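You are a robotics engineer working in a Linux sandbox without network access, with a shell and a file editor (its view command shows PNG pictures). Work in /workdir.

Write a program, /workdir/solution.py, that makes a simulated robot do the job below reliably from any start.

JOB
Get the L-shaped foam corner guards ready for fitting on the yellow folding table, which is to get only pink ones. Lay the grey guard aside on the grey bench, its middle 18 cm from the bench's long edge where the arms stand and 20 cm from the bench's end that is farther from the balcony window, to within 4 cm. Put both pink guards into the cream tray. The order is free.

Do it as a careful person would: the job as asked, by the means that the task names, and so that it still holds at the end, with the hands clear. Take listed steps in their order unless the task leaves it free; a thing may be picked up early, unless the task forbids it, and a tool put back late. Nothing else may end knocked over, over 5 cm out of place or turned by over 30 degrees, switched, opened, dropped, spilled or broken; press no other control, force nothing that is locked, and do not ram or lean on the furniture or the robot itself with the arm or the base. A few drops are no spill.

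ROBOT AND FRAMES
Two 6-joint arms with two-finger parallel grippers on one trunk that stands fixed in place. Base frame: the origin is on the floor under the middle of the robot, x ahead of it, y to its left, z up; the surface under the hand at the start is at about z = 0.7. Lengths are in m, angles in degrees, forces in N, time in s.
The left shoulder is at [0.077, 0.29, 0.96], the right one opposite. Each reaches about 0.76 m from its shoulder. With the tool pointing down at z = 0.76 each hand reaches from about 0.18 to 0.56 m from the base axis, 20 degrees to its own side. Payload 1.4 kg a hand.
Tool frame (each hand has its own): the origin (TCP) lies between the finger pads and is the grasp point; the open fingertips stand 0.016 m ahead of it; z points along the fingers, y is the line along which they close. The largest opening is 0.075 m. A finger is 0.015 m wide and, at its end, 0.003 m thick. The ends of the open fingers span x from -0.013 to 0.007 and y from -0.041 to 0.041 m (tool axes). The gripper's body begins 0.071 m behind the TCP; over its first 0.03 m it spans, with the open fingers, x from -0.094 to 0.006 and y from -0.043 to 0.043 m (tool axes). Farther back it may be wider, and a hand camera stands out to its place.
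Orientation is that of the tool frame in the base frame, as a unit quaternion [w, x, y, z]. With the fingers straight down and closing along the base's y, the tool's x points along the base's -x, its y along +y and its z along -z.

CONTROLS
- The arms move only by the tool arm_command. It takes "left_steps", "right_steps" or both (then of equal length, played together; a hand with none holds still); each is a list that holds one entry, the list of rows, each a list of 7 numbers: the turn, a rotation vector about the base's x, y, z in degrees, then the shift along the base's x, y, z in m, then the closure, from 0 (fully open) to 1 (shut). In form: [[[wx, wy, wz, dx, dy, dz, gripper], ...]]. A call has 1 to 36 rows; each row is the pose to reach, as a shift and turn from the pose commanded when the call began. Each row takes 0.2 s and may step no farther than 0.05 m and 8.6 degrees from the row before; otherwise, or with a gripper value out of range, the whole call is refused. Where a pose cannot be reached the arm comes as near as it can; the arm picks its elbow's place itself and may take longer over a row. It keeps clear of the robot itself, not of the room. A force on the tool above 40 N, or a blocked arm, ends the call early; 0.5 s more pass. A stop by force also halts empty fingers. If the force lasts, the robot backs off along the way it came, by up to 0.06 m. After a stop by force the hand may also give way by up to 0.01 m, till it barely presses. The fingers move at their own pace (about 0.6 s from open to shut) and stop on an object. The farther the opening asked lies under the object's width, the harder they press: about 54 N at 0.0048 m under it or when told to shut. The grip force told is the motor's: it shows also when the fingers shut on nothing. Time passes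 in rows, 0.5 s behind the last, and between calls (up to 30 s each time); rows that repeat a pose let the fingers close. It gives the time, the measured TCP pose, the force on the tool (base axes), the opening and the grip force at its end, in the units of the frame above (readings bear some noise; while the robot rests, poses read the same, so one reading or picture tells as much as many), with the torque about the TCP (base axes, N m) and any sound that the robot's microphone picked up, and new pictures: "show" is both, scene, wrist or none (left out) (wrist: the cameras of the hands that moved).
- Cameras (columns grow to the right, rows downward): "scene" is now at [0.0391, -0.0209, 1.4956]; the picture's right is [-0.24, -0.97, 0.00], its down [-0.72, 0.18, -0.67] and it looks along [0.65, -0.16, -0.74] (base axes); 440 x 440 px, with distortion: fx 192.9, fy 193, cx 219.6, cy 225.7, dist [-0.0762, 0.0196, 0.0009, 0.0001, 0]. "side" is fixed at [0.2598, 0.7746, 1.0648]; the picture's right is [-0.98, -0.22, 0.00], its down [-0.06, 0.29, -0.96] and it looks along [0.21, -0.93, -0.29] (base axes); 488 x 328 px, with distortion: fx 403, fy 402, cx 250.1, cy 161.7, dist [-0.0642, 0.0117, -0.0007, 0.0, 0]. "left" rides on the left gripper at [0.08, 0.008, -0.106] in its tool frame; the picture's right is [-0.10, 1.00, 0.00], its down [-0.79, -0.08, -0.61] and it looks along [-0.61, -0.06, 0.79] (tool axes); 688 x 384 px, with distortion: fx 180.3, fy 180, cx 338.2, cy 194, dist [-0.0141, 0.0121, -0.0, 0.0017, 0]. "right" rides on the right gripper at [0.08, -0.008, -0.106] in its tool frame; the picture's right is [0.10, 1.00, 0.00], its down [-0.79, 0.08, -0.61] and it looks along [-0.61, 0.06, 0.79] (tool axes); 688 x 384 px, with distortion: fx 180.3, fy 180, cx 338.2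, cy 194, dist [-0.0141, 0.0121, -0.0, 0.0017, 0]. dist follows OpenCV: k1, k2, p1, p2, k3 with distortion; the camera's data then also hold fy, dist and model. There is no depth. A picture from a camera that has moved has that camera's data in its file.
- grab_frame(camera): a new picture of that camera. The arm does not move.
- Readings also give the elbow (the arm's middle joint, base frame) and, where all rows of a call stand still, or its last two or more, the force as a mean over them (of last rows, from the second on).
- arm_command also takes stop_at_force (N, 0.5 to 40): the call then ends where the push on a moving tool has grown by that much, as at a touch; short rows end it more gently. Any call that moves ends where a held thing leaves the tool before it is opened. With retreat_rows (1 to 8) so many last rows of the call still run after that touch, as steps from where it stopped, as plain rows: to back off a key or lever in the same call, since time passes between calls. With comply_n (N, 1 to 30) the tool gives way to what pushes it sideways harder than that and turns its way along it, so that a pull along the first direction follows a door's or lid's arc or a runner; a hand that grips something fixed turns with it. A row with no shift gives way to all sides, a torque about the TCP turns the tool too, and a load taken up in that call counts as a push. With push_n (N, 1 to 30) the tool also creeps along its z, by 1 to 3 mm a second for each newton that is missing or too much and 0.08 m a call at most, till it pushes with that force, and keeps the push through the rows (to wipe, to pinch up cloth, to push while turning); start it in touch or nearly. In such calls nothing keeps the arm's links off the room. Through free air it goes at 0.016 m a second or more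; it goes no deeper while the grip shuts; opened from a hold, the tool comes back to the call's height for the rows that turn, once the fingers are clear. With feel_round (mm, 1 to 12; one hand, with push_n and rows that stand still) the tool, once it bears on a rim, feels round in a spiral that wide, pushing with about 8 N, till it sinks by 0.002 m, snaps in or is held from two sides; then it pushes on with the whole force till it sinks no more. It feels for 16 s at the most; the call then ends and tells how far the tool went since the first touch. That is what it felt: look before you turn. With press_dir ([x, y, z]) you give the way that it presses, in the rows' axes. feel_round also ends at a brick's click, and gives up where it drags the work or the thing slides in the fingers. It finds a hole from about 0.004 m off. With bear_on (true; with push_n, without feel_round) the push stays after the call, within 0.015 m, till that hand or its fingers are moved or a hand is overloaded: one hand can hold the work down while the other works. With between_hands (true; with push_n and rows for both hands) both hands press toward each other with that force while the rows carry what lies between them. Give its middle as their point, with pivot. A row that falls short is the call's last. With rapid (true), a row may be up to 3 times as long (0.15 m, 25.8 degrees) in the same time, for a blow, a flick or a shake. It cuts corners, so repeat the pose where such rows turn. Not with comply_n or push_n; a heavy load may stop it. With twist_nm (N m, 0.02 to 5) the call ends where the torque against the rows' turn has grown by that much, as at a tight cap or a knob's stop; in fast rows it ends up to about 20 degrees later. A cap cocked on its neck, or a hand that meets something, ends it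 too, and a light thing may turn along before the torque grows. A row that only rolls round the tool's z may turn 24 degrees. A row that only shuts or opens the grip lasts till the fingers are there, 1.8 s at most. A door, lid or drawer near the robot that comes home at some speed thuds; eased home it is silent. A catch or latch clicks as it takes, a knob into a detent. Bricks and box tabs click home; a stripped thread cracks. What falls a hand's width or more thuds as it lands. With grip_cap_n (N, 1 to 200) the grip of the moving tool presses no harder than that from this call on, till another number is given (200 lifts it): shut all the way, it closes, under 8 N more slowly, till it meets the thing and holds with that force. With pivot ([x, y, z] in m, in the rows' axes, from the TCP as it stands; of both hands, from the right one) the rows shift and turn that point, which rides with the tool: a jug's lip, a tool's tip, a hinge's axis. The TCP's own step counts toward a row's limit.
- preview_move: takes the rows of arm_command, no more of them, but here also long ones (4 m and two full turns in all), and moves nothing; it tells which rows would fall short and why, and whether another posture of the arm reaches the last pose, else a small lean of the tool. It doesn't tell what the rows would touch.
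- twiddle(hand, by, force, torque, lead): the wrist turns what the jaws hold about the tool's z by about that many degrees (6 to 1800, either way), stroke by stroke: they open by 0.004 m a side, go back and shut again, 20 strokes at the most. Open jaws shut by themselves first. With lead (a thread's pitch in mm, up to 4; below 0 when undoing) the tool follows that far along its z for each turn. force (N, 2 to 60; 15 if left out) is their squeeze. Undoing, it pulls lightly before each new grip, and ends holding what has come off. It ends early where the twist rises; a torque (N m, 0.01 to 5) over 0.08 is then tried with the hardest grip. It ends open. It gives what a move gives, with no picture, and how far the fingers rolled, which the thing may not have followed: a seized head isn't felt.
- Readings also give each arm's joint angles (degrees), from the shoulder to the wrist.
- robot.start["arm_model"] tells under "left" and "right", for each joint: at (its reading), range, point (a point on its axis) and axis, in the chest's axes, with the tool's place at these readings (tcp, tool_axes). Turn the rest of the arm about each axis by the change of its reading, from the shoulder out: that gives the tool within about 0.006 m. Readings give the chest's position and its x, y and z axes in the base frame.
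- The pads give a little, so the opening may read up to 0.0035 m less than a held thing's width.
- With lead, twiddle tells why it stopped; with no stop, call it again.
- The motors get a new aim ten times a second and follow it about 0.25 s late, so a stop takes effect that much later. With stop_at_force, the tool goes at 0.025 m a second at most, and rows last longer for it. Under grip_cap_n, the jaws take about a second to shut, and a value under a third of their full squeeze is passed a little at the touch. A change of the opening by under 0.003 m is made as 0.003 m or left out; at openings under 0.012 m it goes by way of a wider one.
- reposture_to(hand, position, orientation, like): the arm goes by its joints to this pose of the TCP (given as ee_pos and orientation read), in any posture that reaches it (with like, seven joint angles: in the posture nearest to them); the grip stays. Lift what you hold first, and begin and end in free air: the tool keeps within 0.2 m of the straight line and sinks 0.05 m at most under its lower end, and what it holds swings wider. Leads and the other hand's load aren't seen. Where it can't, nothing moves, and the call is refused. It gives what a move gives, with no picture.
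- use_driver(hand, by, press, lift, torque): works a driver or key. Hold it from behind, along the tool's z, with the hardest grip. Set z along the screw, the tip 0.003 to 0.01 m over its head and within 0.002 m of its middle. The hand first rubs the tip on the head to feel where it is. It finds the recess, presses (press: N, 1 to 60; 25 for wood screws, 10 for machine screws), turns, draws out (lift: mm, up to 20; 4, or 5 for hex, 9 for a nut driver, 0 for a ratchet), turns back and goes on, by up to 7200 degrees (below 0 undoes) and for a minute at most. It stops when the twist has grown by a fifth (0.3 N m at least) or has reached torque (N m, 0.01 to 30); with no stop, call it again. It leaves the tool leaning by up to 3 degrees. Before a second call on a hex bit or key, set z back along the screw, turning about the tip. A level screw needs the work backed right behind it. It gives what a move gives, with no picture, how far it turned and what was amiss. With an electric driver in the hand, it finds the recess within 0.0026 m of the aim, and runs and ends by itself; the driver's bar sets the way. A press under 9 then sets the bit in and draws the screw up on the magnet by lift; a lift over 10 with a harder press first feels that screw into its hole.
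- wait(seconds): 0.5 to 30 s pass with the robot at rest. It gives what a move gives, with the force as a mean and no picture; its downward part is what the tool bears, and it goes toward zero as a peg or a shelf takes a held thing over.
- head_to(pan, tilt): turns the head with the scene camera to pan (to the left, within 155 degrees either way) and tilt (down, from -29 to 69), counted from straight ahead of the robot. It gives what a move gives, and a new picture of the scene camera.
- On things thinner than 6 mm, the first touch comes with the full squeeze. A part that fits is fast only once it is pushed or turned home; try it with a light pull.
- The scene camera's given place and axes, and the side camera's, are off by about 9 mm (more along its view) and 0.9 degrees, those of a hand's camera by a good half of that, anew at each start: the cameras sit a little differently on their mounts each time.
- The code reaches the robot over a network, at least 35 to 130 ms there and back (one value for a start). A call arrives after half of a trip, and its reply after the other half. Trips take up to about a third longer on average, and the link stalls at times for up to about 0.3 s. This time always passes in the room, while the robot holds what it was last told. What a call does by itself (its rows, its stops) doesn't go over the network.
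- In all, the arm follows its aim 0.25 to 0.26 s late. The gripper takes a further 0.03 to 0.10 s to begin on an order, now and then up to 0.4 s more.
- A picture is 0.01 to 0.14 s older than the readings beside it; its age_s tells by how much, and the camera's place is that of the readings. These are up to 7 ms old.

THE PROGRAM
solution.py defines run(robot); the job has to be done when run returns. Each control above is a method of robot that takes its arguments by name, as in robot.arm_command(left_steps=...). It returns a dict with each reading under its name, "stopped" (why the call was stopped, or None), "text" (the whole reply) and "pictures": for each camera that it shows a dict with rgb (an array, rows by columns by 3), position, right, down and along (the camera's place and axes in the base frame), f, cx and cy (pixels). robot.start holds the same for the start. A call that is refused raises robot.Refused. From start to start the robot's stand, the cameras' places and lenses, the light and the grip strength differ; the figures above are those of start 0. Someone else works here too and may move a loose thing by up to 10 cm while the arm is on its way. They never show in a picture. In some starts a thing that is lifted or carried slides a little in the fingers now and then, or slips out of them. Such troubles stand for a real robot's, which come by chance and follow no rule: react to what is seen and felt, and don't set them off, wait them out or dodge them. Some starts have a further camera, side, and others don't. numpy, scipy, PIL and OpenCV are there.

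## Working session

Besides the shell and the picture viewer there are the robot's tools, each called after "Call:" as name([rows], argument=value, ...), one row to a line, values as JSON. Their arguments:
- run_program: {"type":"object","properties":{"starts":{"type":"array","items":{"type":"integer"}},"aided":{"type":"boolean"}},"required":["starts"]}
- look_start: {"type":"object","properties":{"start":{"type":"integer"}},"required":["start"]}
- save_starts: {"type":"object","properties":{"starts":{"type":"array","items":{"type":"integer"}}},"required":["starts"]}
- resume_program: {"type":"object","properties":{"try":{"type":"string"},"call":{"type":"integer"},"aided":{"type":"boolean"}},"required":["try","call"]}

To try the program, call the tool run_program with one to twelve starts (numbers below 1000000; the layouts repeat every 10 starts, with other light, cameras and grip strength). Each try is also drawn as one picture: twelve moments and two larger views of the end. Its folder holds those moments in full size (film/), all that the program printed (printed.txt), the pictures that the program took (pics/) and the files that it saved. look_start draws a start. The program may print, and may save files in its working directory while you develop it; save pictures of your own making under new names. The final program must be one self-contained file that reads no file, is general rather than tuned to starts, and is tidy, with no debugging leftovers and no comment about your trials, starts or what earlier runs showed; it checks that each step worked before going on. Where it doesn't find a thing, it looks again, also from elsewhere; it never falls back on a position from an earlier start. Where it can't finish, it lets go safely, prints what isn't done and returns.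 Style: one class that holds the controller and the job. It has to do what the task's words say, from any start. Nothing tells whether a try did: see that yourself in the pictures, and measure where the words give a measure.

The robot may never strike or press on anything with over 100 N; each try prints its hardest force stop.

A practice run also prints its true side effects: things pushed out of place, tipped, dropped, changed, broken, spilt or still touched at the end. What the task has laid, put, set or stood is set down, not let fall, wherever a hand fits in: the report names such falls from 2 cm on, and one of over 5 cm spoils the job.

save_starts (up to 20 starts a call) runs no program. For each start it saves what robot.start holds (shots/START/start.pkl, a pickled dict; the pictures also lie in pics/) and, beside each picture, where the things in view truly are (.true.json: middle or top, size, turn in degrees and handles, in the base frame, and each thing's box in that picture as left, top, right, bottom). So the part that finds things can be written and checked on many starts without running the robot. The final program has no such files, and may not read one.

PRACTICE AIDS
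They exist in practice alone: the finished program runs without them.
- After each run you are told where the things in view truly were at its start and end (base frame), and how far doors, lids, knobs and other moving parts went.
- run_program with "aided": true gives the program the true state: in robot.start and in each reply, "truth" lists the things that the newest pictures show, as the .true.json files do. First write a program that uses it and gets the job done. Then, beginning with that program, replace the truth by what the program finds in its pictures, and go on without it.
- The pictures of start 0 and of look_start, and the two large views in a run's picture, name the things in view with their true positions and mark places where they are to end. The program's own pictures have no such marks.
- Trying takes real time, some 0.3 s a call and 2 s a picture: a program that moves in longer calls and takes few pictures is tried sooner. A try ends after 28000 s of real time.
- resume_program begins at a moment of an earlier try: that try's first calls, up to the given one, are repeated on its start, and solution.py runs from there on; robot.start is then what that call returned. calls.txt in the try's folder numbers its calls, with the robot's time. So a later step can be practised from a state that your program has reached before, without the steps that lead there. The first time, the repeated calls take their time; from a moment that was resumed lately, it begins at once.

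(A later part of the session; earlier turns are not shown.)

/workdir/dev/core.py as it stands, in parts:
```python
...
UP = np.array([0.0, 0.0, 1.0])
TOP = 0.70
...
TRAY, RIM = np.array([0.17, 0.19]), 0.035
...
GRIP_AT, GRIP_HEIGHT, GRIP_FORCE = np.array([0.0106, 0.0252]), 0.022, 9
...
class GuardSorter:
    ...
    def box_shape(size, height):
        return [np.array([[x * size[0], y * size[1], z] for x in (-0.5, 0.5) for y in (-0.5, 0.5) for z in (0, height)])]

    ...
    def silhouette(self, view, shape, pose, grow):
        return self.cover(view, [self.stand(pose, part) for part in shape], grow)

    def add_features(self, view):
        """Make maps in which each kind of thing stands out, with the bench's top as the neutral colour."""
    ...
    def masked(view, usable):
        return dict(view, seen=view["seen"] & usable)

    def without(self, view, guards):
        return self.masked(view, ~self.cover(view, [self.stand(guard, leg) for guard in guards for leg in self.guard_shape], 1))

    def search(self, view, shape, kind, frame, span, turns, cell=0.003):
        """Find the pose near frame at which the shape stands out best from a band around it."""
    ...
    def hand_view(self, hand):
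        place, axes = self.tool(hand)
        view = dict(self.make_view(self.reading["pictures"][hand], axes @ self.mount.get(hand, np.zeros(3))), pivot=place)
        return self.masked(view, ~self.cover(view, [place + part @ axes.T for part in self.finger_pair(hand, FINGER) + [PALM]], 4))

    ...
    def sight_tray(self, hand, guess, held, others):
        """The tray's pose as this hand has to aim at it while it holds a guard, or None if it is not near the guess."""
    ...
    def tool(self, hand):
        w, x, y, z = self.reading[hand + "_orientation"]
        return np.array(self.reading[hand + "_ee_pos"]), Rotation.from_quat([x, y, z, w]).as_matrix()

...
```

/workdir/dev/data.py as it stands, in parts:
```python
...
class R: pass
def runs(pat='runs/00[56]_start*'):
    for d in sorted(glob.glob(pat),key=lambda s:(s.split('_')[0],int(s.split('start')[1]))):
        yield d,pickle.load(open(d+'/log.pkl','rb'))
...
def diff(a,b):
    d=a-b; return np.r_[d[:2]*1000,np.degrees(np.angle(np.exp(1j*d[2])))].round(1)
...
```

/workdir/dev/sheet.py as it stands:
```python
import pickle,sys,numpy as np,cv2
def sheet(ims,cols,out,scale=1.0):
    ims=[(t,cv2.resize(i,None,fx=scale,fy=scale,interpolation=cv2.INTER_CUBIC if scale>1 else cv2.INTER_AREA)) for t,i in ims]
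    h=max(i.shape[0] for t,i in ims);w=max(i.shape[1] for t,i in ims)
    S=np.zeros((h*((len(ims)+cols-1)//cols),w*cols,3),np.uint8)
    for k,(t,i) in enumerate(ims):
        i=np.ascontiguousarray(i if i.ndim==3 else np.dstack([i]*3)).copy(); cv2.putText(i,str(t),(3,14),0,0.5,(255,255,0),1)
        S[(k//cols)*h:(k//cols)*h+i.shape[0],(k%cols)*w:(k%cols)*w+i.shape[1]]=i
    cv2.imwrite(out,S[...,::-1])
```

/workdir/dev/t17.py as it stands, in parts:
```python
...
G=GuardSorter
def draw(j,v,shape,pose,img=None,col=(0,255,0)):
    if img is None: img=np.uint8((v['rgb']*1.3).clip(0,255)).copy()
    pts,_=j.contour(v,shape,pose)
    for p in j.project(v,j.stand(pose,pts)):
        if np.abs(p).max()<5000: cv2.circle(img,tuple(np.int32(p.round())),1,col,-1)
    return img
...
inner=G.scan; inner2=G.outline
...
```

```bash
cd /workdir && cat dev/wrap.py; cat dev/t19.py; ls runs; ls dev
```

```text
# ---- development wrapper ----
import pickle, sys, time as _time
_log = []
_dbg = None


def _p(*a):
    print(*a, file=_dbg, flush=True)


class _Robot:
    def __init__(self, robot):
        self._r = robot
        self.start = robot.start
        self.Refused = robot.Refused

    def __getattr__(self, name):
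        def call(**kw):
            stack = []
            f = sys._getframe(1)
            while f and len(stack) < 6:
                if f.f_code.co_name not in ("send", "move", "call", "wrapped", "run", "settle"): stack.append(f.f_code.co_name)
                f = f.f_back
            r = getattr(self._r, name)(**kw)
            tag = "/".join(stack[:2])
            _log.append((tag, dict(r), None))
            for h in ("left", "right"):
                if h + "_steps" in kw:
                    _p(f"{len(_log):3d} {r['t']:6.1f} {tag:22s}{h:6s}", np.round(r[h + "_ee_pos"], 4), r[h + "_force"], r[h + "_opening"], r[h + "_grip_force"], r["stopped"] or "")
            if name != "arm_command": _p(f"{len(_log):3d} {r['t']:6.1f} {name}", kw)
            extra = [l for l in r["text"].split("\n") if not l.startswith(("t:", "left_", "right_", "chest", "head", "truth")) and "joints allow" not in l]
            if extra: _p("     TEXT", [e[:150] for e in extra])
            if "truth" in r and name == "head_to":
                for t in r["truth"]:
                    if "guard" in t["name"] and "yaw" in t: _p("      truth", t["name"], t.get("centre"), round(t["yaw"] + 90, 1), t["tilt"])
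            return r
        return call


def _fmt(x):
    if isinstance(x, np.ndarray) and x.shape == (3,): return f"[{x[0]:.4f} {x[1]:.4f} {np.degrees(x[2]):.1f}]"
    if isinstance(x, (tuple, list)): return "(" + ", ".join(_fmt(y) for y in x) + ")"
    if isinstance(x, dict): return f"rise {1000 * x['rise']:.1f}" if "rise" in x else "{}"
    if isinstance(x, (float, np.floating)): return f"{x:.3f}"
    return str(x)


def _trace(name, show=lambda self, a, r: _fmt(r)):
    inner = getattr(GuardSorter, name)

    def wrapped(self, *a, **k):
        state = dict(bench=self.bench, tray=self.tray, grey=self.grey, pinks=list(self.pinks), mount=dict(self.mount), offset=self.head_offset, n=len(_log))
        r = inner(self, *a, **k)
        if name in ("sight_guard", "sight_tray", "transfer", "survey"): _events.append((name, state, a, r))
        _p("      >", name, show(self, a, r))
        return r
    setattr(GuardSorter, name, wrapped)


_events = []


def run(robot):
    global _dbg
    _dbg = open("debug.txt", "w")
    _trace("scan")
    _trace("spot", lambda s, a, r: a[2] + " " + _fmt(r))
    _trace("sight_guard", lambda s, a, r: "guess " + _fmt(a[2]) + " -> " + _fmt(r))
    _trace("sight_tray", lambda s, a, r: "guess " + _fmt(a[1]) + " -> " + _fmt(r))
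    _trace("calibrate", lambda s, a, r: np.round(s.mount[a[0]] * 1000, 1))
    _trace("next_move", lambda s, a, r: _fmt(r and r[:4]))
    _trace("transfer", lambda s, a, r: f"slipped {bool(s.slipped)}")
    _trace("survey", lambda s, a, r: f"bench {_fmt(s.bench)} tray {_fmt(s.tray)} grey {_fmt(s.grey)} pinks {_fmt(s.pinks)} offset {np.round(s.head_offset * 1000)}")
    try:
        GuardSorter(_Robot(robot)).run()
    finally:
        pickle.dump([("start", dict(robot.start), None)] + _log, open("log.pkl", "wb"))
        pickle.dump(_events, open("events.pkl", "wb"))
from data import *
import sys
rows=[]
for d,L in runs(sys.argv[1]):
    E=pickle.load(open(d+'/events.pkl','rb'))
    for i,(name,st,a,r) in enumerate(E):
        if name!='transfer': continue
        kind,guard,grip,spot,others=a; h=grip[0]; n=st['n']
        seq=[]
        for tag,rep,_ in L[n+1:]:
            if tag.startswith('park'): break
            seq.append((tag,rep))
        T0=truth(L[n][1]); T1=truth(next(rep for tag,rep,_ in L[n+1:] if 'truth' in rep and tag.startswith('survey')))
        sg=[e[3] for e in E[:i] if e[0]=='sight_guard'][-1]
        op=[round(rep[h+'_opening']*1000,1) for tag,rep in seq if tag.startswith(('set_gap/pick','carry'))]
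        gf=[rep[h+'_grip_force'] for tag,rep in seq if tag.startswith(('carry'))]
        zp=[rep[h+'_ee_pos'][2] for tag,rep in seq if tag.startswith('set_gap/pick')]
        if not zp or sg is None: print(d,'abort'); continue
        rep=[rep for tag,rep in seq if tag.startswith('set_gap/pick')][0]
        loc=np.array(rep[h+'_ee_pos'][:2])-sg[0][:2]; an=sg[0][2]+grip[1]*np.pi/4
        al=loc@[np.cos(an),np.sin(an)]; ac=grip[1]*(loc@[np.sin(an),-np.cos(an)])
        g1=min(T1['pink']+[T1['grey']],key=lambda p:np.linalg.norm(p[:2]-spot[:2]))
        off=np.r_[(st['tray']-T0['tray'])[:2],0]
        rows.append((round(np.degrees(grip[3])),f"{d[5:]:12s}{kind} {h[0]} leg{grip[1]:2d} lean{np.degrees(grip[3]):3.0f} z{(zp[0]-0.7-sg[1])*1000:5.1f} rise{sg[1]*1000:5.1f} al{al*1000:5.1f} ac{ac*1000:5.1f} op{op} gf{np.mean(gf):.1f} err{diff(g1,spot-off)} tray{diff(T1['tray'],T0['tray'])}"))
for r in sorted(rows): print(r[1])
002_start1
003_start0
004_start1
004_start10
004_start11
004_start12
004_start2
004_start3
004_start4
004_start5
004_start6
004_start7
004_start8
004_start9
005_start5
006_start1
006_start10
006_start11
006_start12
006_start13
006_start14
006_start2
006_start3
006_start4
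006_start6
006_start8
006_start9
007_start0
007_start1
007_start11
007_start12
007_start14
007_start15
007_start16
007_start17
007_start18
007_start3
007_start5
007_start7
008_start0
009_start1
009_start10
009_start11
009_start12
009_start2
009_start3
009_start4
009_start5
009_start6
009_start7
009_start8
009_start9
010_start13
010_start14
010_start15
010_start16
010_start17
010_start18
010_start19
010_start20
010_start21
010_start22
010_start23
010_start24
011_start1
011_start2
011_start3
011_start4
011_start5
011_start7
011_start8
011_start9
core.py
core_v1.py
ctrl.py
data.py
kin.py
mounts.pkl
sheet.py
t1.py
t10.py
t11.py
t12.py
t13.py
t14.py
t15.py
t16.py
t17.py
t18.py
t19.py
t2.py
t20.py
t21.py
t22.py
t23.py
t24.py
t25.py
t26.py
t3.py
t4.py
t5.py
t6.py
t7.py
t8.py
t9.py
vis.py
wrap.py
```

```bash
cd /workdir && cat dev/core.py dev/wrap.py > solution.py && python3 -c "import solution" && grep -n "inject\|truth" dev/core.py; echo ok
```

```text
ok
```

Call:
run_program(starts=[0,1,2], aided=true)

```text
start 0: the program ran to its end; ended at 147 s after 59 calls; force stops 0; side effects: none; picture: runs/012_start0/film.png
truly, at the start (base frame, m): spare corner guard middle [0.512, -0.08, 0.719], turned -90.0 degrees; grey bench top [0.465, 0.105, 0.7], turned -90.0 degrees; corner guard middle [0.492, 0.12, 0.717], turned -90.0 degrees; guard tray middle [0.49, -0.08, 0.717], turned -90.0 degrees; corner guard middle [0.512, 0.28, 0.717], turned -90.0 degrees
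truly, at the end (base frame, m): spare corner guard middle [0.496, -0.303, 0.717], turned -94.0 degrees; grey bench top [0.465, 0.105, 0.7], turned -90.0 degrees; corner guard middle [0.459, -0.028, 0.719], turned -140.0 degrees; guard tray middle [0.49, -0.08, 0.717], turned -90.0 degrees; corner guard middle [0.52, -0.102, 0.719], turned -91.0 degrees
truly, parts that move: spray bottle trigger turns from 0 (shut) to 20 (open) degrees: -0 at the start, -0 to -0 on the way, -0 at the end; inner table legs turns from 0 (shut) to 60 (open) degrees: -0 at the start, -0 to -0 on the way, -0 at the end
Done: the grey guard lies aside and both pink guards are in the tray.

start 1: the program ran to its end; ended at 145 s after 59 calls; force stops 0; side effects: none; picture: runs/012_start1/film.png
truly, at the start (base frame, m): spare corner guard middle [0.562, -0.08, 0.719], turned -90.0 degrees; grey bench top [0.515, 0.105, 0.7], turned -90.0 degrees; corner guard middle [0.542, 0.12, 0.717], turned -90.0 degrees; guard tray middle [0.54, -0.08, 0.717], turned -90.0 degrees; corner guard middle [0.562, 0.28, 0.717], turned -90.0 degrees
truly, at the end (base frame, m): spare corner guard middle [0.552, -0.293, 0.717], turned -89.0 degrees; grey bench top [0.515, 0.105, 0.7], turned -90.0 degrees; corner guard middle [0.497, -0.042, 0.719], turned -132.0 degrees; guard tray middle [0.54, -0.08, 0.717], turned -90.0 degrees; corner guard middle [0.563, -0.101, 0.719], turned -91.0 degrees
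truly, parts that move: inner table legs turns from 0 (shut) to 60 (open) degrees: -0 at the start, -0 to -0 on the way, -0 at the end
Done: the grey guard lies aside and both pink guards are in the tray.

start 2: the program ran to its end; ended at 149 s after 59 calls; force stops 0; side effects: none; picture: runs/012_start2/film.png
truly, at the start (base frame, m): spare corner guard middle [0.512, -0.13, 0.719], turned -90.0 degrees; grey bench top [0.465, 0.055, 0.7], turned -90.0 degrees; corner guard middle [0.492, 0.07, 0.717], turned -90.0 degrees; guard tray middle [0.49, -0.13, 0.717], turned -90.0 degrees; corner guard middle [0.512, 0.23, 0.717], turned -90.0 degrees
truly, at the end (base frame, m): spare corner guard middle [0.499, -0.355, 0.717], turned -86.0 degrees; grey bench top [0.465, 0.055, 0.7], turned -90.0 degrees; corner guard middle [0.459, -0.075, 0.719], turned -148.0 degrees; guard tray middle [0.49, -0.13, 0.717], turned -90.0 degrees; corner guard middle [0.516, -0.156, 0.719], turned -87.0 degrees
truly, parts that move: inner table legs turns from 0 (shut) to 60 (open) degrees: -0 at the start, -0 to -0 on the way, -0 at the end
Done: the grey guard lies aside and both pink guards are in the tray.
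```

View /workdir/runs/012_start0/film.png

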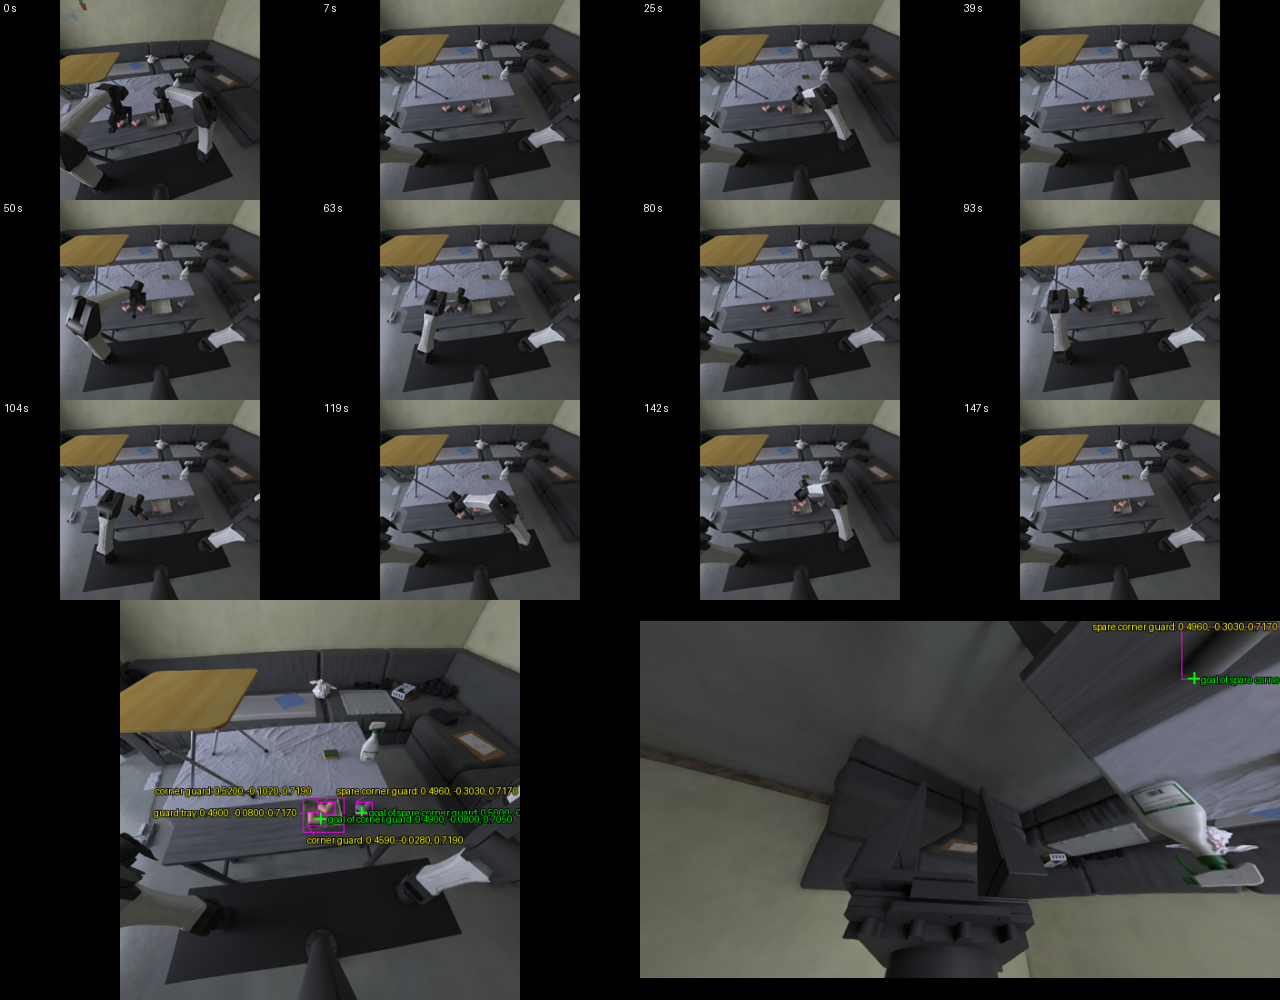

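```bash
cd /workdir && cat runs/012_start0/debug.txt | cut -c1-200
```

```text
  1    2.8 park/survey           left   [0.2173 0.5493 0.9491] [-1.8, -4.6, -1.9] 0.075 0.0 
  2    5.5 park/survey           right  [ 0.2171 -0.547   0.9476] [-2.3, 2.2, -1.5] 0.075 0.1 
  3    6.7 head_to {'pan': -8, 'tilt': 55}
      truth spare corner guard [0.512, -0.08, 0.719] 0.0 90
      truth corner guard [0.492, 0.12, 0.717] 0.0 90
      truth guard tray [0.49, -0.08, 0.717] 0.0 0
      truth corner guard [0.512, 0.28, 0.717] 0.0 90
      > spot tray (0.709, [0.5124 -0.0891 -1.1])
      > spot pink (0.723, [0.5413 0.2741 0.9])
      > spot pink (0.721, [0.5185 0.1121 -0.2])
      > spot grey in tray (0.725, [0.5373 -0.0892 0.7])
      > spot grey (0.394, [0.6107 -0.2375 179.2])
      > survey bench [0.4896 0.0969 -0.6] tray [0.5124 -0.0891 -1.1] grey [0.5373 -0.0892 0.7] pinks ([0.5413 0.2741 0.9], [0.5185 0.1121 -0.2]) offset [0. 0. 0.]
      > next_move (grey, [0.5373 -0.0892 0.7], (right, 1, 0, 25), [0.5203 -0.3084 -0.6])
  4   13.2 calibrate/transfer    right  [ 0.4358 -0.1002  0.8996] [-4.5, -1.9, -0.3] 0.066 0.1 
      > scan (0.620, [-0.0034 0.0021 -0.0], rise 1.2)
      > calibrate [3.4 2.1 1.2]
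  5   15.6 hover/transfer        right  [ 0.5012 -0.0844  0.8466] [-4.5, -2.3, -0.1] 0.066 0.2 
  6   16.8 hover/transfer        right  [ 0.5249 -0.0733  0.8063] [-5.7, -2.9, 1.2] 0.066 0.0 
      > scan (0.825, [0.5158 -0.0887 4.7], rise -3.4)
      > scan (0.594, [0.5145 -0.0915 3.9], rise -5.1)
      > sight_guard guess [0.5373 -0.0892 0.7] -> ([0.5158 -0.0887 4.7], -0.003)
  7   19.1 close_in/transfer     right  [ 0.5303 -0.0627  0.7578] [3.0, -0.4, 1.5] 0.066 0.0 
      > scan (0.804, [0.5155 -0.0845 5.3], rise -2.3)
      > scan (0.642, [0.5153 -0.0858 4.1], rise -5.2)
      > sight_guard guess [0.5158 -0.0887 4.7] -> ([0.5155 -0.0845 5.3], -0.002)
  8   21.1 pick/transfer         right  [ 0.5255 -0.0576  0.722 ] [-0.3, -0.4, 2.3] 0.066 0.0 
  9   25.2 set_gap/pick          right  [ 0.5251 -0.057   0.7203] [-2.4, -1.3, 2.0] 0.0275 6.7 
 10   26.6 carry/transfer        right  [ 0.521  -0.0605  0.7766] [5.4, 2.2, -2.9] 0.0264 6.7 
 11   29.4 carry/transfer        right  [ 0.5091 -0.2781  0.7787] [2.4, -0.6, -2.2] 0.0262 5.5 
 12   30.6 set_down/transfer     right  [ 0.5127 -0.2789  0.7724] [1.0, 0.2, 2.9] 0.0262 5.4 
 13   32.1 set_down/transfer     right  [ 0.51   -0.2786  0.7175] [-0.5, 0.1, 2.5] 0.0262 5.0 
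 14   33.5 set_gap/let_go        right  [ 0.5094 -0.2781  0.7169] [-0.1, 0.2, 2.2] 0.0461 0.0 
      > transfer slipped False
 15   35.3 park/survey           right  [ 0.5029 -0.2786  0.7925] [-0.1, -0.5, -1.3] 0.0461 0.2 
 16   39.5 park/survey           right  [ 0.2197 -0.548   0.9504] [-1.6, 4.4, -2.4] 0.0461 0.1 
 17   40.5 head_to {'pan': -8, 'tilt': 55}
      truth spare corner guard [0.496, -0.303, 0.717] -4.0 90
      truth corner guard [0.492, 0.12, 0.717] 0.0 90
      truth guard tray [0.49, -0.08, 0.717] 0.0 0
      truth corner guard [0.512, 0.28, 0.717] 0.0 90
      > spot tray (0.812, [0.4906 -0.0884 -0.9])
      > spot pink (0.726, [0.5197 0.2737 1.0])
      > spot pink (0.725, [0.4981 0.1140 -1.3])
      > spot grey in tray (0.259, [0.4253 -0.0059 313.5])
      > spot grey (0.650, [0.4971 -0.3115 -4.7])
      > survey bench [0.4678 0.0975 -0.6] tray [0.4906 -0.0884 -0.9] grey [0.4971 -0.3115 -4.7] pinks ([0.5197 0.2737 1.0], [0.4981 0.1140 -1.3]) offset [-21.   1.   0.]
      > next_move (pink, [0.4981 0.1140 -1.3], (left, -1, 0, 25), [0.4614 -0.0380 314.1])
 18   49.6 calibrate/transfer    left   [0.4162 0.1004 0.9025] [-3.9, 2.2, -0.9] 0.066 0.1 
      > scan (0.737, [-0.0026 -0.0028 0.0], rise 8.9)
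      > calibrate [ 2.6 -2.8  8.9]
 19   52.0 hover/transfer        left   [0.463  0.1089 0.8451] [-7.9, 3.2, 0.1] 0.066 0.1 
 20   53.2 hover/transfer        left   [0.488  0.0979 0.8067] [-4.6, 2.0, 1.2] 0.066 0.0 
      > scan (0.803, [0.4976 0.1139 0.4], rise 6.5)
      > scan (0.564, [0.4972 0.1139 0.8], rise 4.1)
      > sight_guard guess [0.4981 0.1140 -1.3] -> ([0.4976 0.1139 0.4], 0.007)
 21   55.3 close_in/transfer     left   [0.5093 0.0883 0.765 ] [-6.7, 2.9, 1.6] 0.066 0.1 
      > scan (0.778, [0.4947 0.1128 0.0], rise 5.5)
      > scan (0.554, [0.4945 0.1129 0.5], rise 1.5)
      > sight_guard guess [0.4976 0.1139 0.4] -> ([0.4947 0.1128 0.0], 0.005)
 22   57.3 pick/transfer         left   [0.5092 0.0868 0.7306] [3.7, -1.3, 0.4] 0.066 0.0 
 23   58.3 pick/transfer         left   [0.504  0.0886 0.7248] [1.7, -1.6, 0.9] 0.066 0.1 
 24   62.5 set_gap/pick          left   [0.504  0.0884 0.7243] [-5.1, 2.3, 1.4] 0.0275 8.7 
 25   64.4 carry/transfer        left   [0.5032 0.0907 0.7839] [3.8, -1.9, -1.5] 0.0258 5.6 
 26   66.6 carry/transfer        left   [ 0.448  -0.0634  0.7967] [-10.7, 8.9, 0.9] 0.0258 5.9 
      > scan (1.000, [0.4900 -0.0910 0.8], rise 5.9)
      > scan (0.615, [0.4941 -0.1212 2.5], rise 6.2)
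      > scan (0.695, [0.4903 -0.0345 1.0], rise 6.6)
      > scan (0.535, [0.4663 -0.0961 0.7], rise -2.0)
      > scan (0.277, [0.4641 -0.1435 -1.3], rise -2.6)
      > scan (0.379, [0.4528 -0.0357 -2.0], rise 9.7)
      > scan (0.829, [0.5152 -0.0929 -0.7], rise -1.4)
      > scan (0.586, [0.5306 -0.1601 1.0], rise -4.2)
      > scan (0.506, [0.5207 -0.0354 -0.3], rise -2.4)
      > sight_tray guess [0.4873 -0.0896 -0.9] -> [0.4900 -0.0910 0.8]
 27   69.7 set_down/transfer     left   [ 0.4512 -0.0695  0.7701] [-5.8, 5.1, 1.5] 0.0258 5.2 
 28   71.1 set_down/transfer     left   [ 0.4502 -0.0672  0.7281] [-0.1, 1.1, 1.5] 0.0258 5.5 
 29   72.4 set_gap/let_go        left   [ 0.4499 -0.0677  0.7275] [1.2, -0.3, 2.1] 0.0457 0.0 
      > transfer slipped False
 30   74.0 park/survey           left   [ 0.443  -0.0618  0.7886] [-0.1, 0.9, -1.3] 0.0457 0.1 
 31   79.4 park/survey           left   [0.2211 0.5455 0.9499] [-2.2, -4.6, -2.9] 0.0457 0.2 
 32   80.4 head_to {'pan': -8, 'tilt': 55}
      truth spare corner guard [0.496, -0.303, 0.717] -4.0 90
      truth corner guard [0.459, -0.028, 0.719] -50.0 90
      truth guard tray [0.49, -0.08, 0.717] 0.0 0
      truth corner guard [0.512, 0.28, 0.717] 0.0 90
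      > spot tray (0.790, [0.4901 -0.0887 -0.6])
      > spot pink (0.727, [0.5205 0.2746 0.5])
      > spot pink (0.669, [0.4625 -0.0365 313.1])
      > spot grey in tray (0.283, [0.4099 -0.0600 56.4])
      > spot grey (0.656, [0.4967 -0.3118 -4.8])
      > survey bench [0.4676 0.0973 -0.6] tray [0.4901 -0.0887 -0.6] grey [0.4967 -0.3118 -4.8] pinks ([0.5205 0.2746 0.5], [0.4625 -0.0365 313.1]) offset [-22.   0.   0.]
      > next_move (pink, [0.5205 0.2746 0.5], (left, 1, 0, 25), [0.4228 0.1178 -0.6])
 33   87.1 hover/transfer        left   [0.481  0.2995 0.8439] [-7.6, 1.3, 0.8] 0.0658 0.1 
 34   88.3 hover/transfer        left   [0.5116 0.2989 0.8054] [-5.7, 1.3, 0.5] 0.0658 0.0 
      > scan (0.754, [0.5194 0.2777 2.1], rise 5.4)
      > scan (0.468, [0.5198 0.2776 1.7], rise 2.3)
      > sight_guard guess [0.5205 0.2746 0.5] -> ([0.5194 0.2777 2.1], 0.005)
 35   90.3 close_in/transfer     left   [0.526  0.3017 0.7655] [-5.3, 0.3, 0.9] 0.0658 0.1 
      > scan (0.819, [0.5171 0.2790 2.6], rise 5.2)
      > scan (0.596, [0.5170 0.2784 2.3], rise 2.4)
      > sight_guard guess [0.5194 0.2777 2.1] -> ([0.5171 0.2790 2.6], 0.005)
 36   92.5 pick/transfer         left   [0.5264 0.3048 0.7252] [-4.0, -0.6, 0.6] 0.0658 0.0 
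 37   96.6 set_gap/pick          left   [0.5314 0.3061 0.7265] [5.3, -0.5, 0.1] 0.0279 8.5 
 38   98.0 carry/transfer        left   [0.522  0.3046 0.7838] [-0.5, 0.5, -1.1] 0.0262 4.0 
 39  100.3 carry/transfer        left   [0.4281 0.1474 0.7874] [5.7, -3.4, -2.4] 0.0252 6.4 
 40  101.5 set_down/transfer     left   [0.434  0.1446 0.7774] [-0.5, 0.8, 1.7] 0.0252 5.6 
 41  103.1 set_down/transfer     left   [0.4314 0.1467 0.7268] [0.9, -0.7, 1.7] 0.0252 5.3 
 42  104.4 set_gap/let_go        left   [0.4313 0.1462 0.7267] [-0.4, -0.8, 1.6] 0.0462 0.1 
      > transfer slipped False
 43  106.0 park/survey           left   [0.4249 0.1502 0.7927] [-0.2, -0.9, -3.0] 0.0462 0.0 
 44  109.2 park/survey           left   [0.2185 0.5485 0.949 ] [-1.2, -3.5, -1.9] 0.0462 0.1 
 45  110.2 head_to {'pan': -8, 'tilt': 55}
      truth spare corner guard [0.496, -0.303, 0.717] -4.0 90
      truth corner guard [0.459, -0.028, 0.719] -50.0 90
      truth guard tray [0.49, -0.08, 0.717] 0.0 0
      truth corner guard [0.416, 0.131, 0.717] 0.0 90
      > spot tray (0.784, [0.4892 -0.0853 -1.0])
      > spot pink (0.751, [0.4179 0.1270 -0.4])
      > spot pink (0.676, [0.4609 -0.0325 313.2])
      > spot grey in tray (0.265, [0.4198 -0.0591 56.7])
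      > spot grey (0.655, [0.4954 -0.3083 -4.0])
      > survey bench [0.4663 0.1007 -0.6] tray [0.4892 -0.0853 -1.0] grey [0.4954 -0.3083 -4.0] pinks ([0.4179 0.1270 -0.4], [0.4609 -0.0325 313.2]) offset [-23.   4.   0.]
      > next_move (pink, [0.4179 0.1270 -0.4], (right, 1, 0, 30), [0.5139 -0.1058 -1.0])
 46  118.6 hover/transfer        right  [0.3984 0.1123 0.8471] [-3.7, -5.9, 0.2] 0.0661 0.1 
 47  119.8 hover/transfer        right  [0.4144 0.1333 0.8065] [-4.1, -5.2, 0.6] 0.0661 0.1 
      > scan (0.678, [0.4226 0.1204 5.7], rise -3.2)
      > scan (0.493, [0.4213 0.1185 4.5], rise -4.6)
      > sight_guard guess [0.4179 0.1270 -0.4] -> ([0.4226 0.1204 5.7], -0.003)
 48  122.1 close_in/transfer     right  [0.4319 0.15   0.7576] [-4.2, -4.7, 0.9] 0.0661 0.1 
      > scan (0.684, [0.4242 0.1205 4.8], rise -2.1)
      > scan (0.449, [0.4249 0.1195 3.9], rise -5.2)
      > sight_guard guess [0.4226 0.1204 5.7] -> ([0.4242 0.1205 4.8], -0.002)
 49  124.2 pick/transfer         right  [0.4341 0.1495 0.7254] [-1.1, 0.0, 1.7] 0.0661 0.1 
 50  125.2 pick/transfer         right  [0.4331 0.1478 0.7194] [-1.3, 0.1, 1.4] 0.0661 0.0 
 51  129.0 set_gap/pick          right  [0.4332 0.1466 0.7144] [-1.1, -2.0, 1.1] 0.0286 5.1 
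 52  131.1 carry/transfer        right  [0.4308 0.1448 0.7739] [-0.4, -1.1, -2.5] 0.0262 5.4 
 53  134.1 carry/transfer        right  [ 0.527  -0.089   0.7766] [2.6, 2.0, -3.5] 0.0262 4.9 
      > scan (0.912, [0.4933 -0.0878 3.8], rise -7.0)
      > scan (0.708, [0.4955 -0.1207 1.9], rise 1.3)
      > scan (0.671, [0.4882 -0.0480 4.9], rise -14.7)
      > scan (0.490, [0.4495 -0.0876 1.8], rise -4.9)
      > scan (0.392, [0.4432 -0.1277 -0.1], rise 8.4)
      > scan (0.259, [0.4465 -0.0354 -1.2], rise 5.1)
      > scan (0.594, [0.5356 -0.0856 4.0], rise -8.0)
      > scan (0.268, [0.5376 -0.1293 -1.4], rise 8.8)
      > scan (0.181, [0.5210 -0.0280 -2.4], rise 4.5)
      > sight_tray guess [0.4955 -0.0918 -1.0] -> [0.4933 -0.0878 3.8]
 54  137.2 set_down/transfer     right  [ 0.5326 -0.0801  0.7722] [-4.5, -0.8, 1.1] 0.0262 5.3 
 55  138.8 set_down/transfer     right  [ 0.5315 -0.0791  0.7219] [0.0, -1.0, 2.0] 0.0262 4.0 
 56  140.2 set_gap/let_go        right  [ 0.5316 -0.0789  0.7219] [-1.2, -0.7, 1.6] 0.0461 0.0 
      > transfer slipped False
 57  141.9 park/survey           right  [ 0.5261 -0.0819  0.7903] [-1.2, -0.6, -1.2] 0.0461 0.0 
 58  146.1 park/survey           right  [ 0.2203 -0.5467  0.9493] [-1.8, 3.0, -1.7] 0.0461 0.0 
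 59  147.2 head_to {'pan': -8, 'tilt': 55}
      truth spare corner guard [0.496, -0.303, 0.717] -4.0 90
      truth corner guard [0.459, -0.028, 0.719] -50.0 90
      truth guard tray [0.49, -0.08, 0.717] 0.0 0
      truth corner guard [0.52, -0.102, 0.719] -1.0 90
      > spot tray (0.743, [0.4936 -0.0922 -0.8])
      > spot pink (0.658, [0.4658 -0.0402 313.0])
      > spot pink (0.632, [0.5280 -0.1140 -1.0])
      > spot grey in tray (0.280, [0.4314 -0.1685 43.9])
      > spot grey (0.659, [0.5005 -0.3151 -4.9])
      > survey bench [0.4712 0.0931 -0.6] tray [0.4936 -0.0922 -0.8] grey [0.5005 -0.3151 -4.9] pinks ([0.4658 -0.0402 313.0], [0.5280 -0.1140 -1.0]) offset [-18.  -3.   0.]
      > next_move None
```

```bash
cd /workdir && cat dev/t25.py; cat dev/data.py; cat dev/t17.py | head -60
```

```text
from t17 import *
rng=np.random.default_rng(0)
print('tray check')
for pat in ('runs/010*','runs/009*'):
  for d,L in runs(pat):
    E=pickle.load(open(d+'/events.pkl','rb')); r=R(); r.start=L[0][1]; j=G(r); out=''
    for i,(name,st,a,res) in enumerate(E):
        if name!='sight_tray': continue
        tr=next(e for e in E[i:] if e[0]=='transfer'); shift=a[1]-st['tray']; others=[o+shift for o in tr[2][4]]
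        j.mount=st['mount']; j.tray=st['tray']; j.bench=st['bench']; j.reading=L[st['n']][1]
        t0=time.time(); p=j.sight_tray(*a,others); out+=f' || {None if p is None else diff(p,res)} {time.time()-t0:.1f}s:'
        for k in range(3 if '010' in pat else 0):
            an=rng.uniform(0,6.28); sh=rng.uniform(0.03,0.1); dd=np.array([sh*np.cos(an),sh*np.sin(an),0])
            p=j.sight_tray(a[0],a[1]+dd,a[2],others)
            out+=f' {sh*100:.0f}cm '+('rej' if p is None else f'ACC m{j.apart(p,res)*1000:.0f}')
    print(d[14:],out,flush=True)
print(np.degrees(j.arms['left']['roll']))
import sys,glob,pickle,time; sys.path.insert(0,'dev')
import numpy as np
np.set_printoptions(precision=3,suppress=True,linewidth=170)
class R: pass
def runs(pat='runs/00[56]_start*'):
    for d in sorted(glob.glob(pat),key=lambda s:(s.split('_')[0],int(s.split('start')[1]))):
        yield d,pickle.load(open(d+'/log.pkl','rb'))
def truth(r):
    T={'pink':[]}
    for t in r['truth']:
        if 'yaw' not in t: continue
        c=t.get('centre') or t['top']; p=np.array([c[0],c[1],np.radians(t['yaw']+90)])
        k={'grey bench':'bench','guard tray':'tray','corner guard':'pink','spare corner guard':'grey'}.get(t['name'])
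        if k=='pink': T[k].append(p)
        elif k: T[k]=p
    return T
def diff(a,b):
    d=a-b; return np.r_[d[:2]*1000,np.degrees(np.angle(np.exp(1j*d[2])))].round(1)
import cv2
def transfers(L):
    cur=None; T=None
    for tag,r,aim in L:
        if tag=='survey': T=truth(r)
        if tag=='high':
            if cur: yield cur
            hand=[h for h in ('left','right') if h in r['pictures']][0]
            cur=dict(hand=hand,T=T)
        if cur is not None and tag not in cur: cur[tag]=r; cur[tag+'_aim']=aim
    if cur: yield cur
def draw(j,v,shape,pose,img=None,col=(0,255,0),spacing=0.003):
    if img is None: img=np.uint8((v['rgb']*1.4).clip(0,255)).copy()
    pts,_=j.contour(v,shape,pose,spacing)
    for p in j.project(v,j.stand(pose,pts)):
        if np.abs(p).max()<5000: cv2.circle(img,tuple(np.int32(p.round())),0,col,-1)
    return img
from data import *
from core import *
from sheet import sheet
G=GuardSorter
def draw(j,v,shape,pose,img=None,col=(0,255,0)):
    if img is None: img=np.uint8((v['rgb']*1.3).clip(0,255)).copy()
    pts,_=j.contour(v,shape,pose)
    for p in j.project(v,j.stand(pose,pts)):
        if np.abs(p).max()<5000: cv2.circle(img,tuple(np.int32(p.round())),1,col,-1)
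    return img
last={}
inner=G.scan; inner2=G.outline
def scan(self,*a):
    r=inner(self,*a); last.update(r=r); return r
def outline(self,view,shape,kind):
    last.update(shape=shape,kind=kind); return inner2(self,view,shape,kind)
G.scan=scan; G.outline=outline
if __name__=='__main__':
  mounts={}
  for d,L in runs('runs/007*'):
    r=R(); r.start=L[0][1]; j=G(r); j.bench=truth(r.start)['bench']
    for t,rep,a in L[::-1]:
        if t=='cal':
            h=[h for h in ('left','right') if h in rep['pictures']][0]
            j.reading=rep; j.move=lambda *a,**k:True; j.calibrate(h); print(d[14:],h,(j.mount[h]*1000).round(1),round(last['r'][0],2),end=' | ')
    print(); mounts[d[14:]]=dict(j.mount)
  pickle.dump(mounts,open('dev/mounts.pkl','wb'))
  for d,L in runs('runs/005*'):
    r=R(); r.start=L[0][1]; j=G(r)
    for rep in [r for t,r,a in L if t=='survey']:
        T=truth(rep); j.bench=j.tray=j.grey=None; j.pinks=[]; t0=time.time(); j.read_bench(rep['pictures']['scene'])
        off=np.r_[(j.tray-T['tray'])[:2],0]
        print(d[14:],diff(j.tray,T['tray']),None if j.grey is None else diff(j.grey-off,T['grey']),[min((diff(p-off,t) for t in T['pink']),key=lambda e:np.hypot(*e[:2])) for p in j.pinks],round(time.time()-t0,1))
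```

```bash
cd /workdir && cat > dev/t27.py <<'E'
from t17 import *
imgs=[]
for d,L in list(runs('runs/010_start16'))+list(runs('runs/010_start19')):
    E=pickle.load(open(d+'/events.pkl','rb')); r=R(); r.start=L[0][1]; j=G(r)
    for i,(name,st,a,res) in enumerate(E):
        if name!='sight_tray': continue
        tr=next(e for e in E[i:] if e[0]=='transfer'); shift=a[1]-st['tray']; others=[o+shift for o in tr[2][4]]
        j.mount=st['mount']; j.tray=st['tray']; j.bench=st['bench']; j.reading=L[st['n']][1]
        fits=[]
        def sc(*b):
            r=inner(j,*b); fits.append(r); return r
        j.scan=sc
        p=j.sight_tray(*a,others)
        print(d,p is not None,'v1',diff(res,a[1]))
        for f in fits: print('   ',round(f[0],2),diff(f[1],a[1]),round(f[2]['rise']*1000,1))
        if p is None:
            v=fits[0][2]; img=draw(j,v,j.box_shape(TRAY,RIM),fits[0][1])
            b=max(fits[1:],key=lambda f:f[0]); img=draw(j,b[2],j.box_shape(TRAY,RIM),b[1],img,(255,0,0))
            img[~v['seen']]//=2
            imgs.append(img)
cv2.imwrite('dev/out.png',np.vstack(imgs)[...,::-1])
E
python3 dev/t27.py
```

```text
runs/010_start16 True v1 [-0.9 -3.4  1.7]
    1.0 [-0.9 -3.4  1.7] 8.1
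    0.58 [ 19.6 -57.5   4.6] -0.5
    0.7 [-1.1 55.5  1.7] 8.7
    0.14 [-56.6   4.4  -2.3] 0.5
    0.39 [-44.8 -12.8   1. ] 1.4
    0.25 [-27.2  55.3   0.9] 2.3
    0.73 [35.2 -5.5  0.2] -6.1
    0.68 [ 37.7 -67.5   2.8] -4.6
    0.47 [35.9 53.2  2.1] -5.5
runs/010_start16 False v1 [-1.2  1.4 -1.4]
    0.69 [-1.2  1.4 -1.4] -8.0
    0.66 [  6.6 -37.7  -2.6] 1.4
    0.75 [ 3.9 48.3 -0.6] -8.9
    0.59 [-46.4   2.8  -1.3] 3.9
    0.24 [-49.3 -39.5  -0.5] 7.7
    0.49 [-40.2  32.   -2.6] -2.8
    0.56 [40.4 -1.2 -0.7] 2.0
    0.22 [ 47.5 -48.1  -1.9] 10.0
    0.48 [51.2 50.2  3.3] -6.7
runs/010_start19 True v1 [-4.6 -8.  -4. ]
    1.0 [-4.6 -8.  -4. ] 5.3
    0.53 [ -0.6 -41.   -1.4] 5.9
    0.69 [-0.6 38.6 -3.6] 6.1
    0.5 [-30.9 -12.3  -3.7] -1.3
    0.29 [-13.9 -55.2  -4.1] -11.0
    0.21 [-31.6  56.1   2.1] 3.7
    0.6 [27.4 -1.7  0.9] -0.4
    0.56 [ 51.5 -44.2   1.7] -7.6
    0.45 [30.2 45.8 -1.1] -2.3
runs/010_start19 False v1 [ 2.4 -4.9 -3.6]
    0.72 [ 1.5 -4.7 -3.6] -3.6
    0.76 [  7.8 -37.5  -5.7] 6.8
    0.73 [ 5.1 45.1 -2.7] -8.8
    0.34 [-39.6  -4.3  -0.3] -3.9
    0.28 [-56.2 -32.5  -0.9] 4.6
    0.39 [-51.4  47.5  -2.2] -10.6
    0.52 [45.6 -6.7 -4.9] -5.6
    0.3 [ 45.6 -11.6  -1.6] -4.6
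    0.35 [50.6 42.7 -0.7] -8.6
```

View /workdir/dev/out.png

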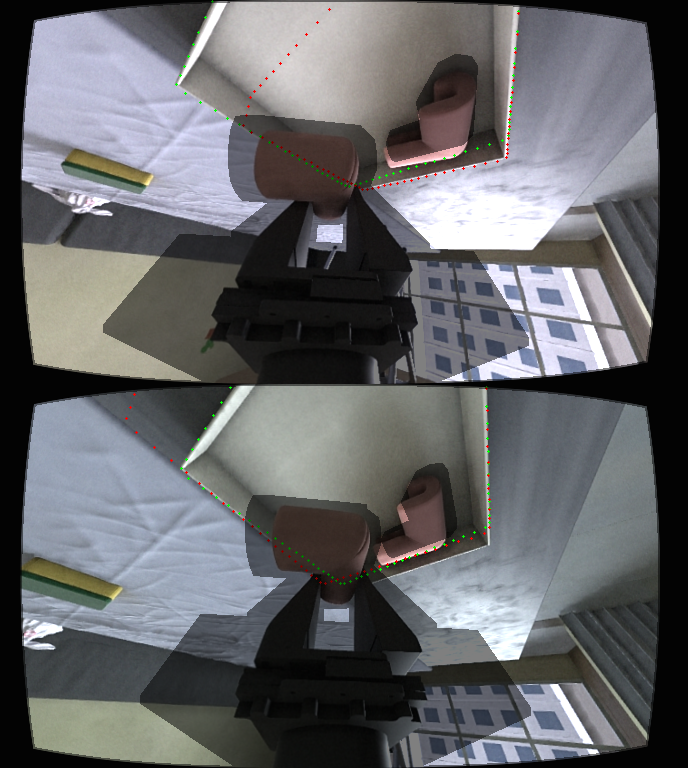

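```bash
cd /workdir && cat > dev/t28.py <<'E'
from t17 import *
rng=np.random.default_rng(0)
rows=[]
for pat in ('runs/010*','runs/009*','runs/012*'):
  for d,L in runs(pat):
    E=pickle.load(open(d+'/events.pkl','rb')); r=R(); r.start=L[0][1]; j=G(r); out=''
    for i,(name,st,a,res) in enumerate(E):
        if name!='sight_tray' or res is None: continue
        tr=next(e for e in E[i:] if e[0]=='transfer'); shift=a[1]-st['tray']; others=[o+shift for o in tr[2][4]]
        j.mount=st['mount']; j.tray=st['tray']; j.bench=st['bench']; j.reading=L[st['n']][1]
        hand,guess,held=a[:3]
        view = j.without(j.hand_view(hand), others)
        lifted = j.tool(hand)[0][2] - TOP - GRIP_HEIGHT
        view = j.masked(view, ~j.silhouette(view, [part + lifted * UP for part in j.guard_shape], held, 8))
        t0=time.time()
        view=j.add_features(view); view=j.masked(view,~view['pink'])
        s,p=j.search(view,j.box_shape(TRAY,RIM),'tray',guess,(0.11,0.11),np.radians([-12,-6,0,6,12]))
        out+=f' || {s:.2f} {diff(p,res)} {diff(p,guess)} {time.time()-t0:.1f}s'
    print(d[5:],out,flush=True)
E
python3 dev/t28.py
```

```text
010_start13  || 0.57 [-3.8  3.5 -1.3] [-3.  6.  0.] 0.1s || 0.51 [ 5.4  1.8 -4.8] [ 3.  0. -6.] 0.1s
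010_start14  || 0.68 [-10.3  -1.5  -2.1] [-12.   -2.9   0. ] 0.1s || 0.55 [-1.6 -0.3  0.2] [0. 0. 0.] 0.1s
010_start15  || 0.54 [5.4 3.  3.5] [6. 6. 6.] 0.1s || 0.63 [ 9.8  2.1 -2.4] [12.  -5.9 -6. ] 0.1s
010_start16  || 0.42 [24.8 -8.8 -1.7] [ 23.9 -12.2   0. ] 0.1s || 0.51 [-1.8  4.7 -4.6] [-3.  6. -6.] 0.1s
010_start17  || 0.50 [ 1.5 -4.8  1.1] [-0. -6.  6.] 0.1s || 0.56 [ -6.8 -11.1   6.2] [ -6. -12.   6.] 0.1s
010_start18  || 0.60 [ 3.  -0.8  2.5] [6.1 2.8 6. ] 0.1s || 0.47 [ 2.7  0.3 -1.6] [ 9.  -3.1  0. ] 0.1s
010_start19  || 0.51 [25.5 17.4 16. ] [20.8  9.3 12. ] 0.1s || 0.47 [  3.9 -25.1   3.6] [  6.3 -29.9   0. ] 0.1s
010_start20  || 0.48 [24.9 -5.8 -0.1] [24.1 -8.7  0. ] 0.1s || 0.51 [ -0.6 -18.   -2.9] [ -5.8 -15.1   0. ] 0.1s
010_start21  || 0.66 [-6.4  3.4  1.5] [-3.  3.  0.] 0.1s || 0.45 [ 28.3  10.  -12.4] [ 36.    2.9 -12. ] 0.1s
010_start22  || 0.52 [20.3 16.4 15. ] [18.  12.1 12. ] 0.1s || 0.67 [-8.4 -2.9  0.9] [-9.  3.  0.] 0.1s
010_start23  || 0.55 [-4.1  2.8 -1.8] [-0.  3.  0.] 0.1s || 0.61 [-9.3 -6.6  4.2] [-15.   -2.9   6. ] 0.1s
010_start24  || 0.67 [-13.3  -1.4  -1.6] [-15.    0.2   0. ] 0.1s || 0.59 [-3.4 -4.5  1.5] [-3. -3.  0.] 0.1s
009_start1  || 0.63 [-14.8   3.    2.6] [-15.   0.   0.] 0.1s || 0.45 [-0.1 19.4 -0.2] [ 6. 12.  0.] 0.1s
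009_start2  || 0.50 [14.   7.5  8.1] [12. -0.  6.] 0.1s || 0.66 [-6.4 -2.4  0.6] [-6.  3.  0.] 0.1s
009_start3  || 0.62 [-3.   1.6 -1.7] [-0.  6.  0.] 0.1s || 0.53 [-1.7  5.9 -3. ] [ 3.  3. -6.] 0.1s
009_start4  || 0.54 [-4.5  0.4  3.9] [-3.  0.  6.] 0.1s || 0.57 [-0.9 -3.2 -0.2] [ 3. -3.  0.] 0.1s
009_start5  || 0.49 [ 7.5 12.4  9.8] [ 9. 18. 12.] 0.1s || 0.44 [ 0.  -1.3  3.1] [ 9. -6.  0.] 0.1s
009_start6  || 0.69 [-8.8  4.1  3. ] [-3.  0.  0.] 0.1s || 0.47 [24.3 -6.5 -1.2] [ 23.9 -15.2   0. ] 0.1s
009_start7  || 0.60 [-0.1 -4.6  2. ] [ 0. -3.  6.] 0.1s || 0.52 [ -0.2 -11.    1.7] [  3.2 -12.    0. ] 0.1s
009_start8  || 0.54 [1.5 5.  5. ] [-0.  6.  6.] 0.1s || 0.62 [ 1.4  1.5 -0.1] [ 3. -3.  0.] 0.1s
009_start9  || 0.42 [ 0.3 -3.5 -3.1] [-3. -9. -6.] 0.1s || 0.55 [20.2  0.5  4.6] [27.  -5.9  0. ] 0.1s
009_start10  || 0.46 [13.8 -1.2  5.7] [12.  -2.9  6. ] 0.1s || 0.43 [ -4.5 -21.3  -3.4] [-11.8 -21.1   0. ] 0.1s
009_start11  || 0.59 [-11.8   3.9   2.2] [-12.   3.   0.] 0.1s || 0.43 [ 1.6 21.8  6.4] [ 5.9 15.   6. ] 0.1s
009_start12  || 0.48 [19.1 15.8 15.2] [14.8  9.3 12. ] 0.1s || 0.52 [-7.2  0.5  1.2] [-9.1  5.8  0. ] 0.1s
012_start0  || 0.49 [18.5 10.1 10.3] [21.1  8.7 12. ] 0.1s || 0.53 [ -7.  -18.9  -4.8] [ -9.3 -14.8   0. ] 0.1s
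012_start1  || 0.64 [-19.3   4.9   2.5] [-18.    3.1   0. ] 0.1s || 0.45 [ 0.3 18.9 -0. ] [ 6. 12.  0.] 0.1s
012_start2  || 0.47 [17.4 14.7 14.4] [15.  9. 12.] 0.1s || 0.55 [-14.6   1.6   0.8] [-15.    9.1   0. ] 0.1s
```

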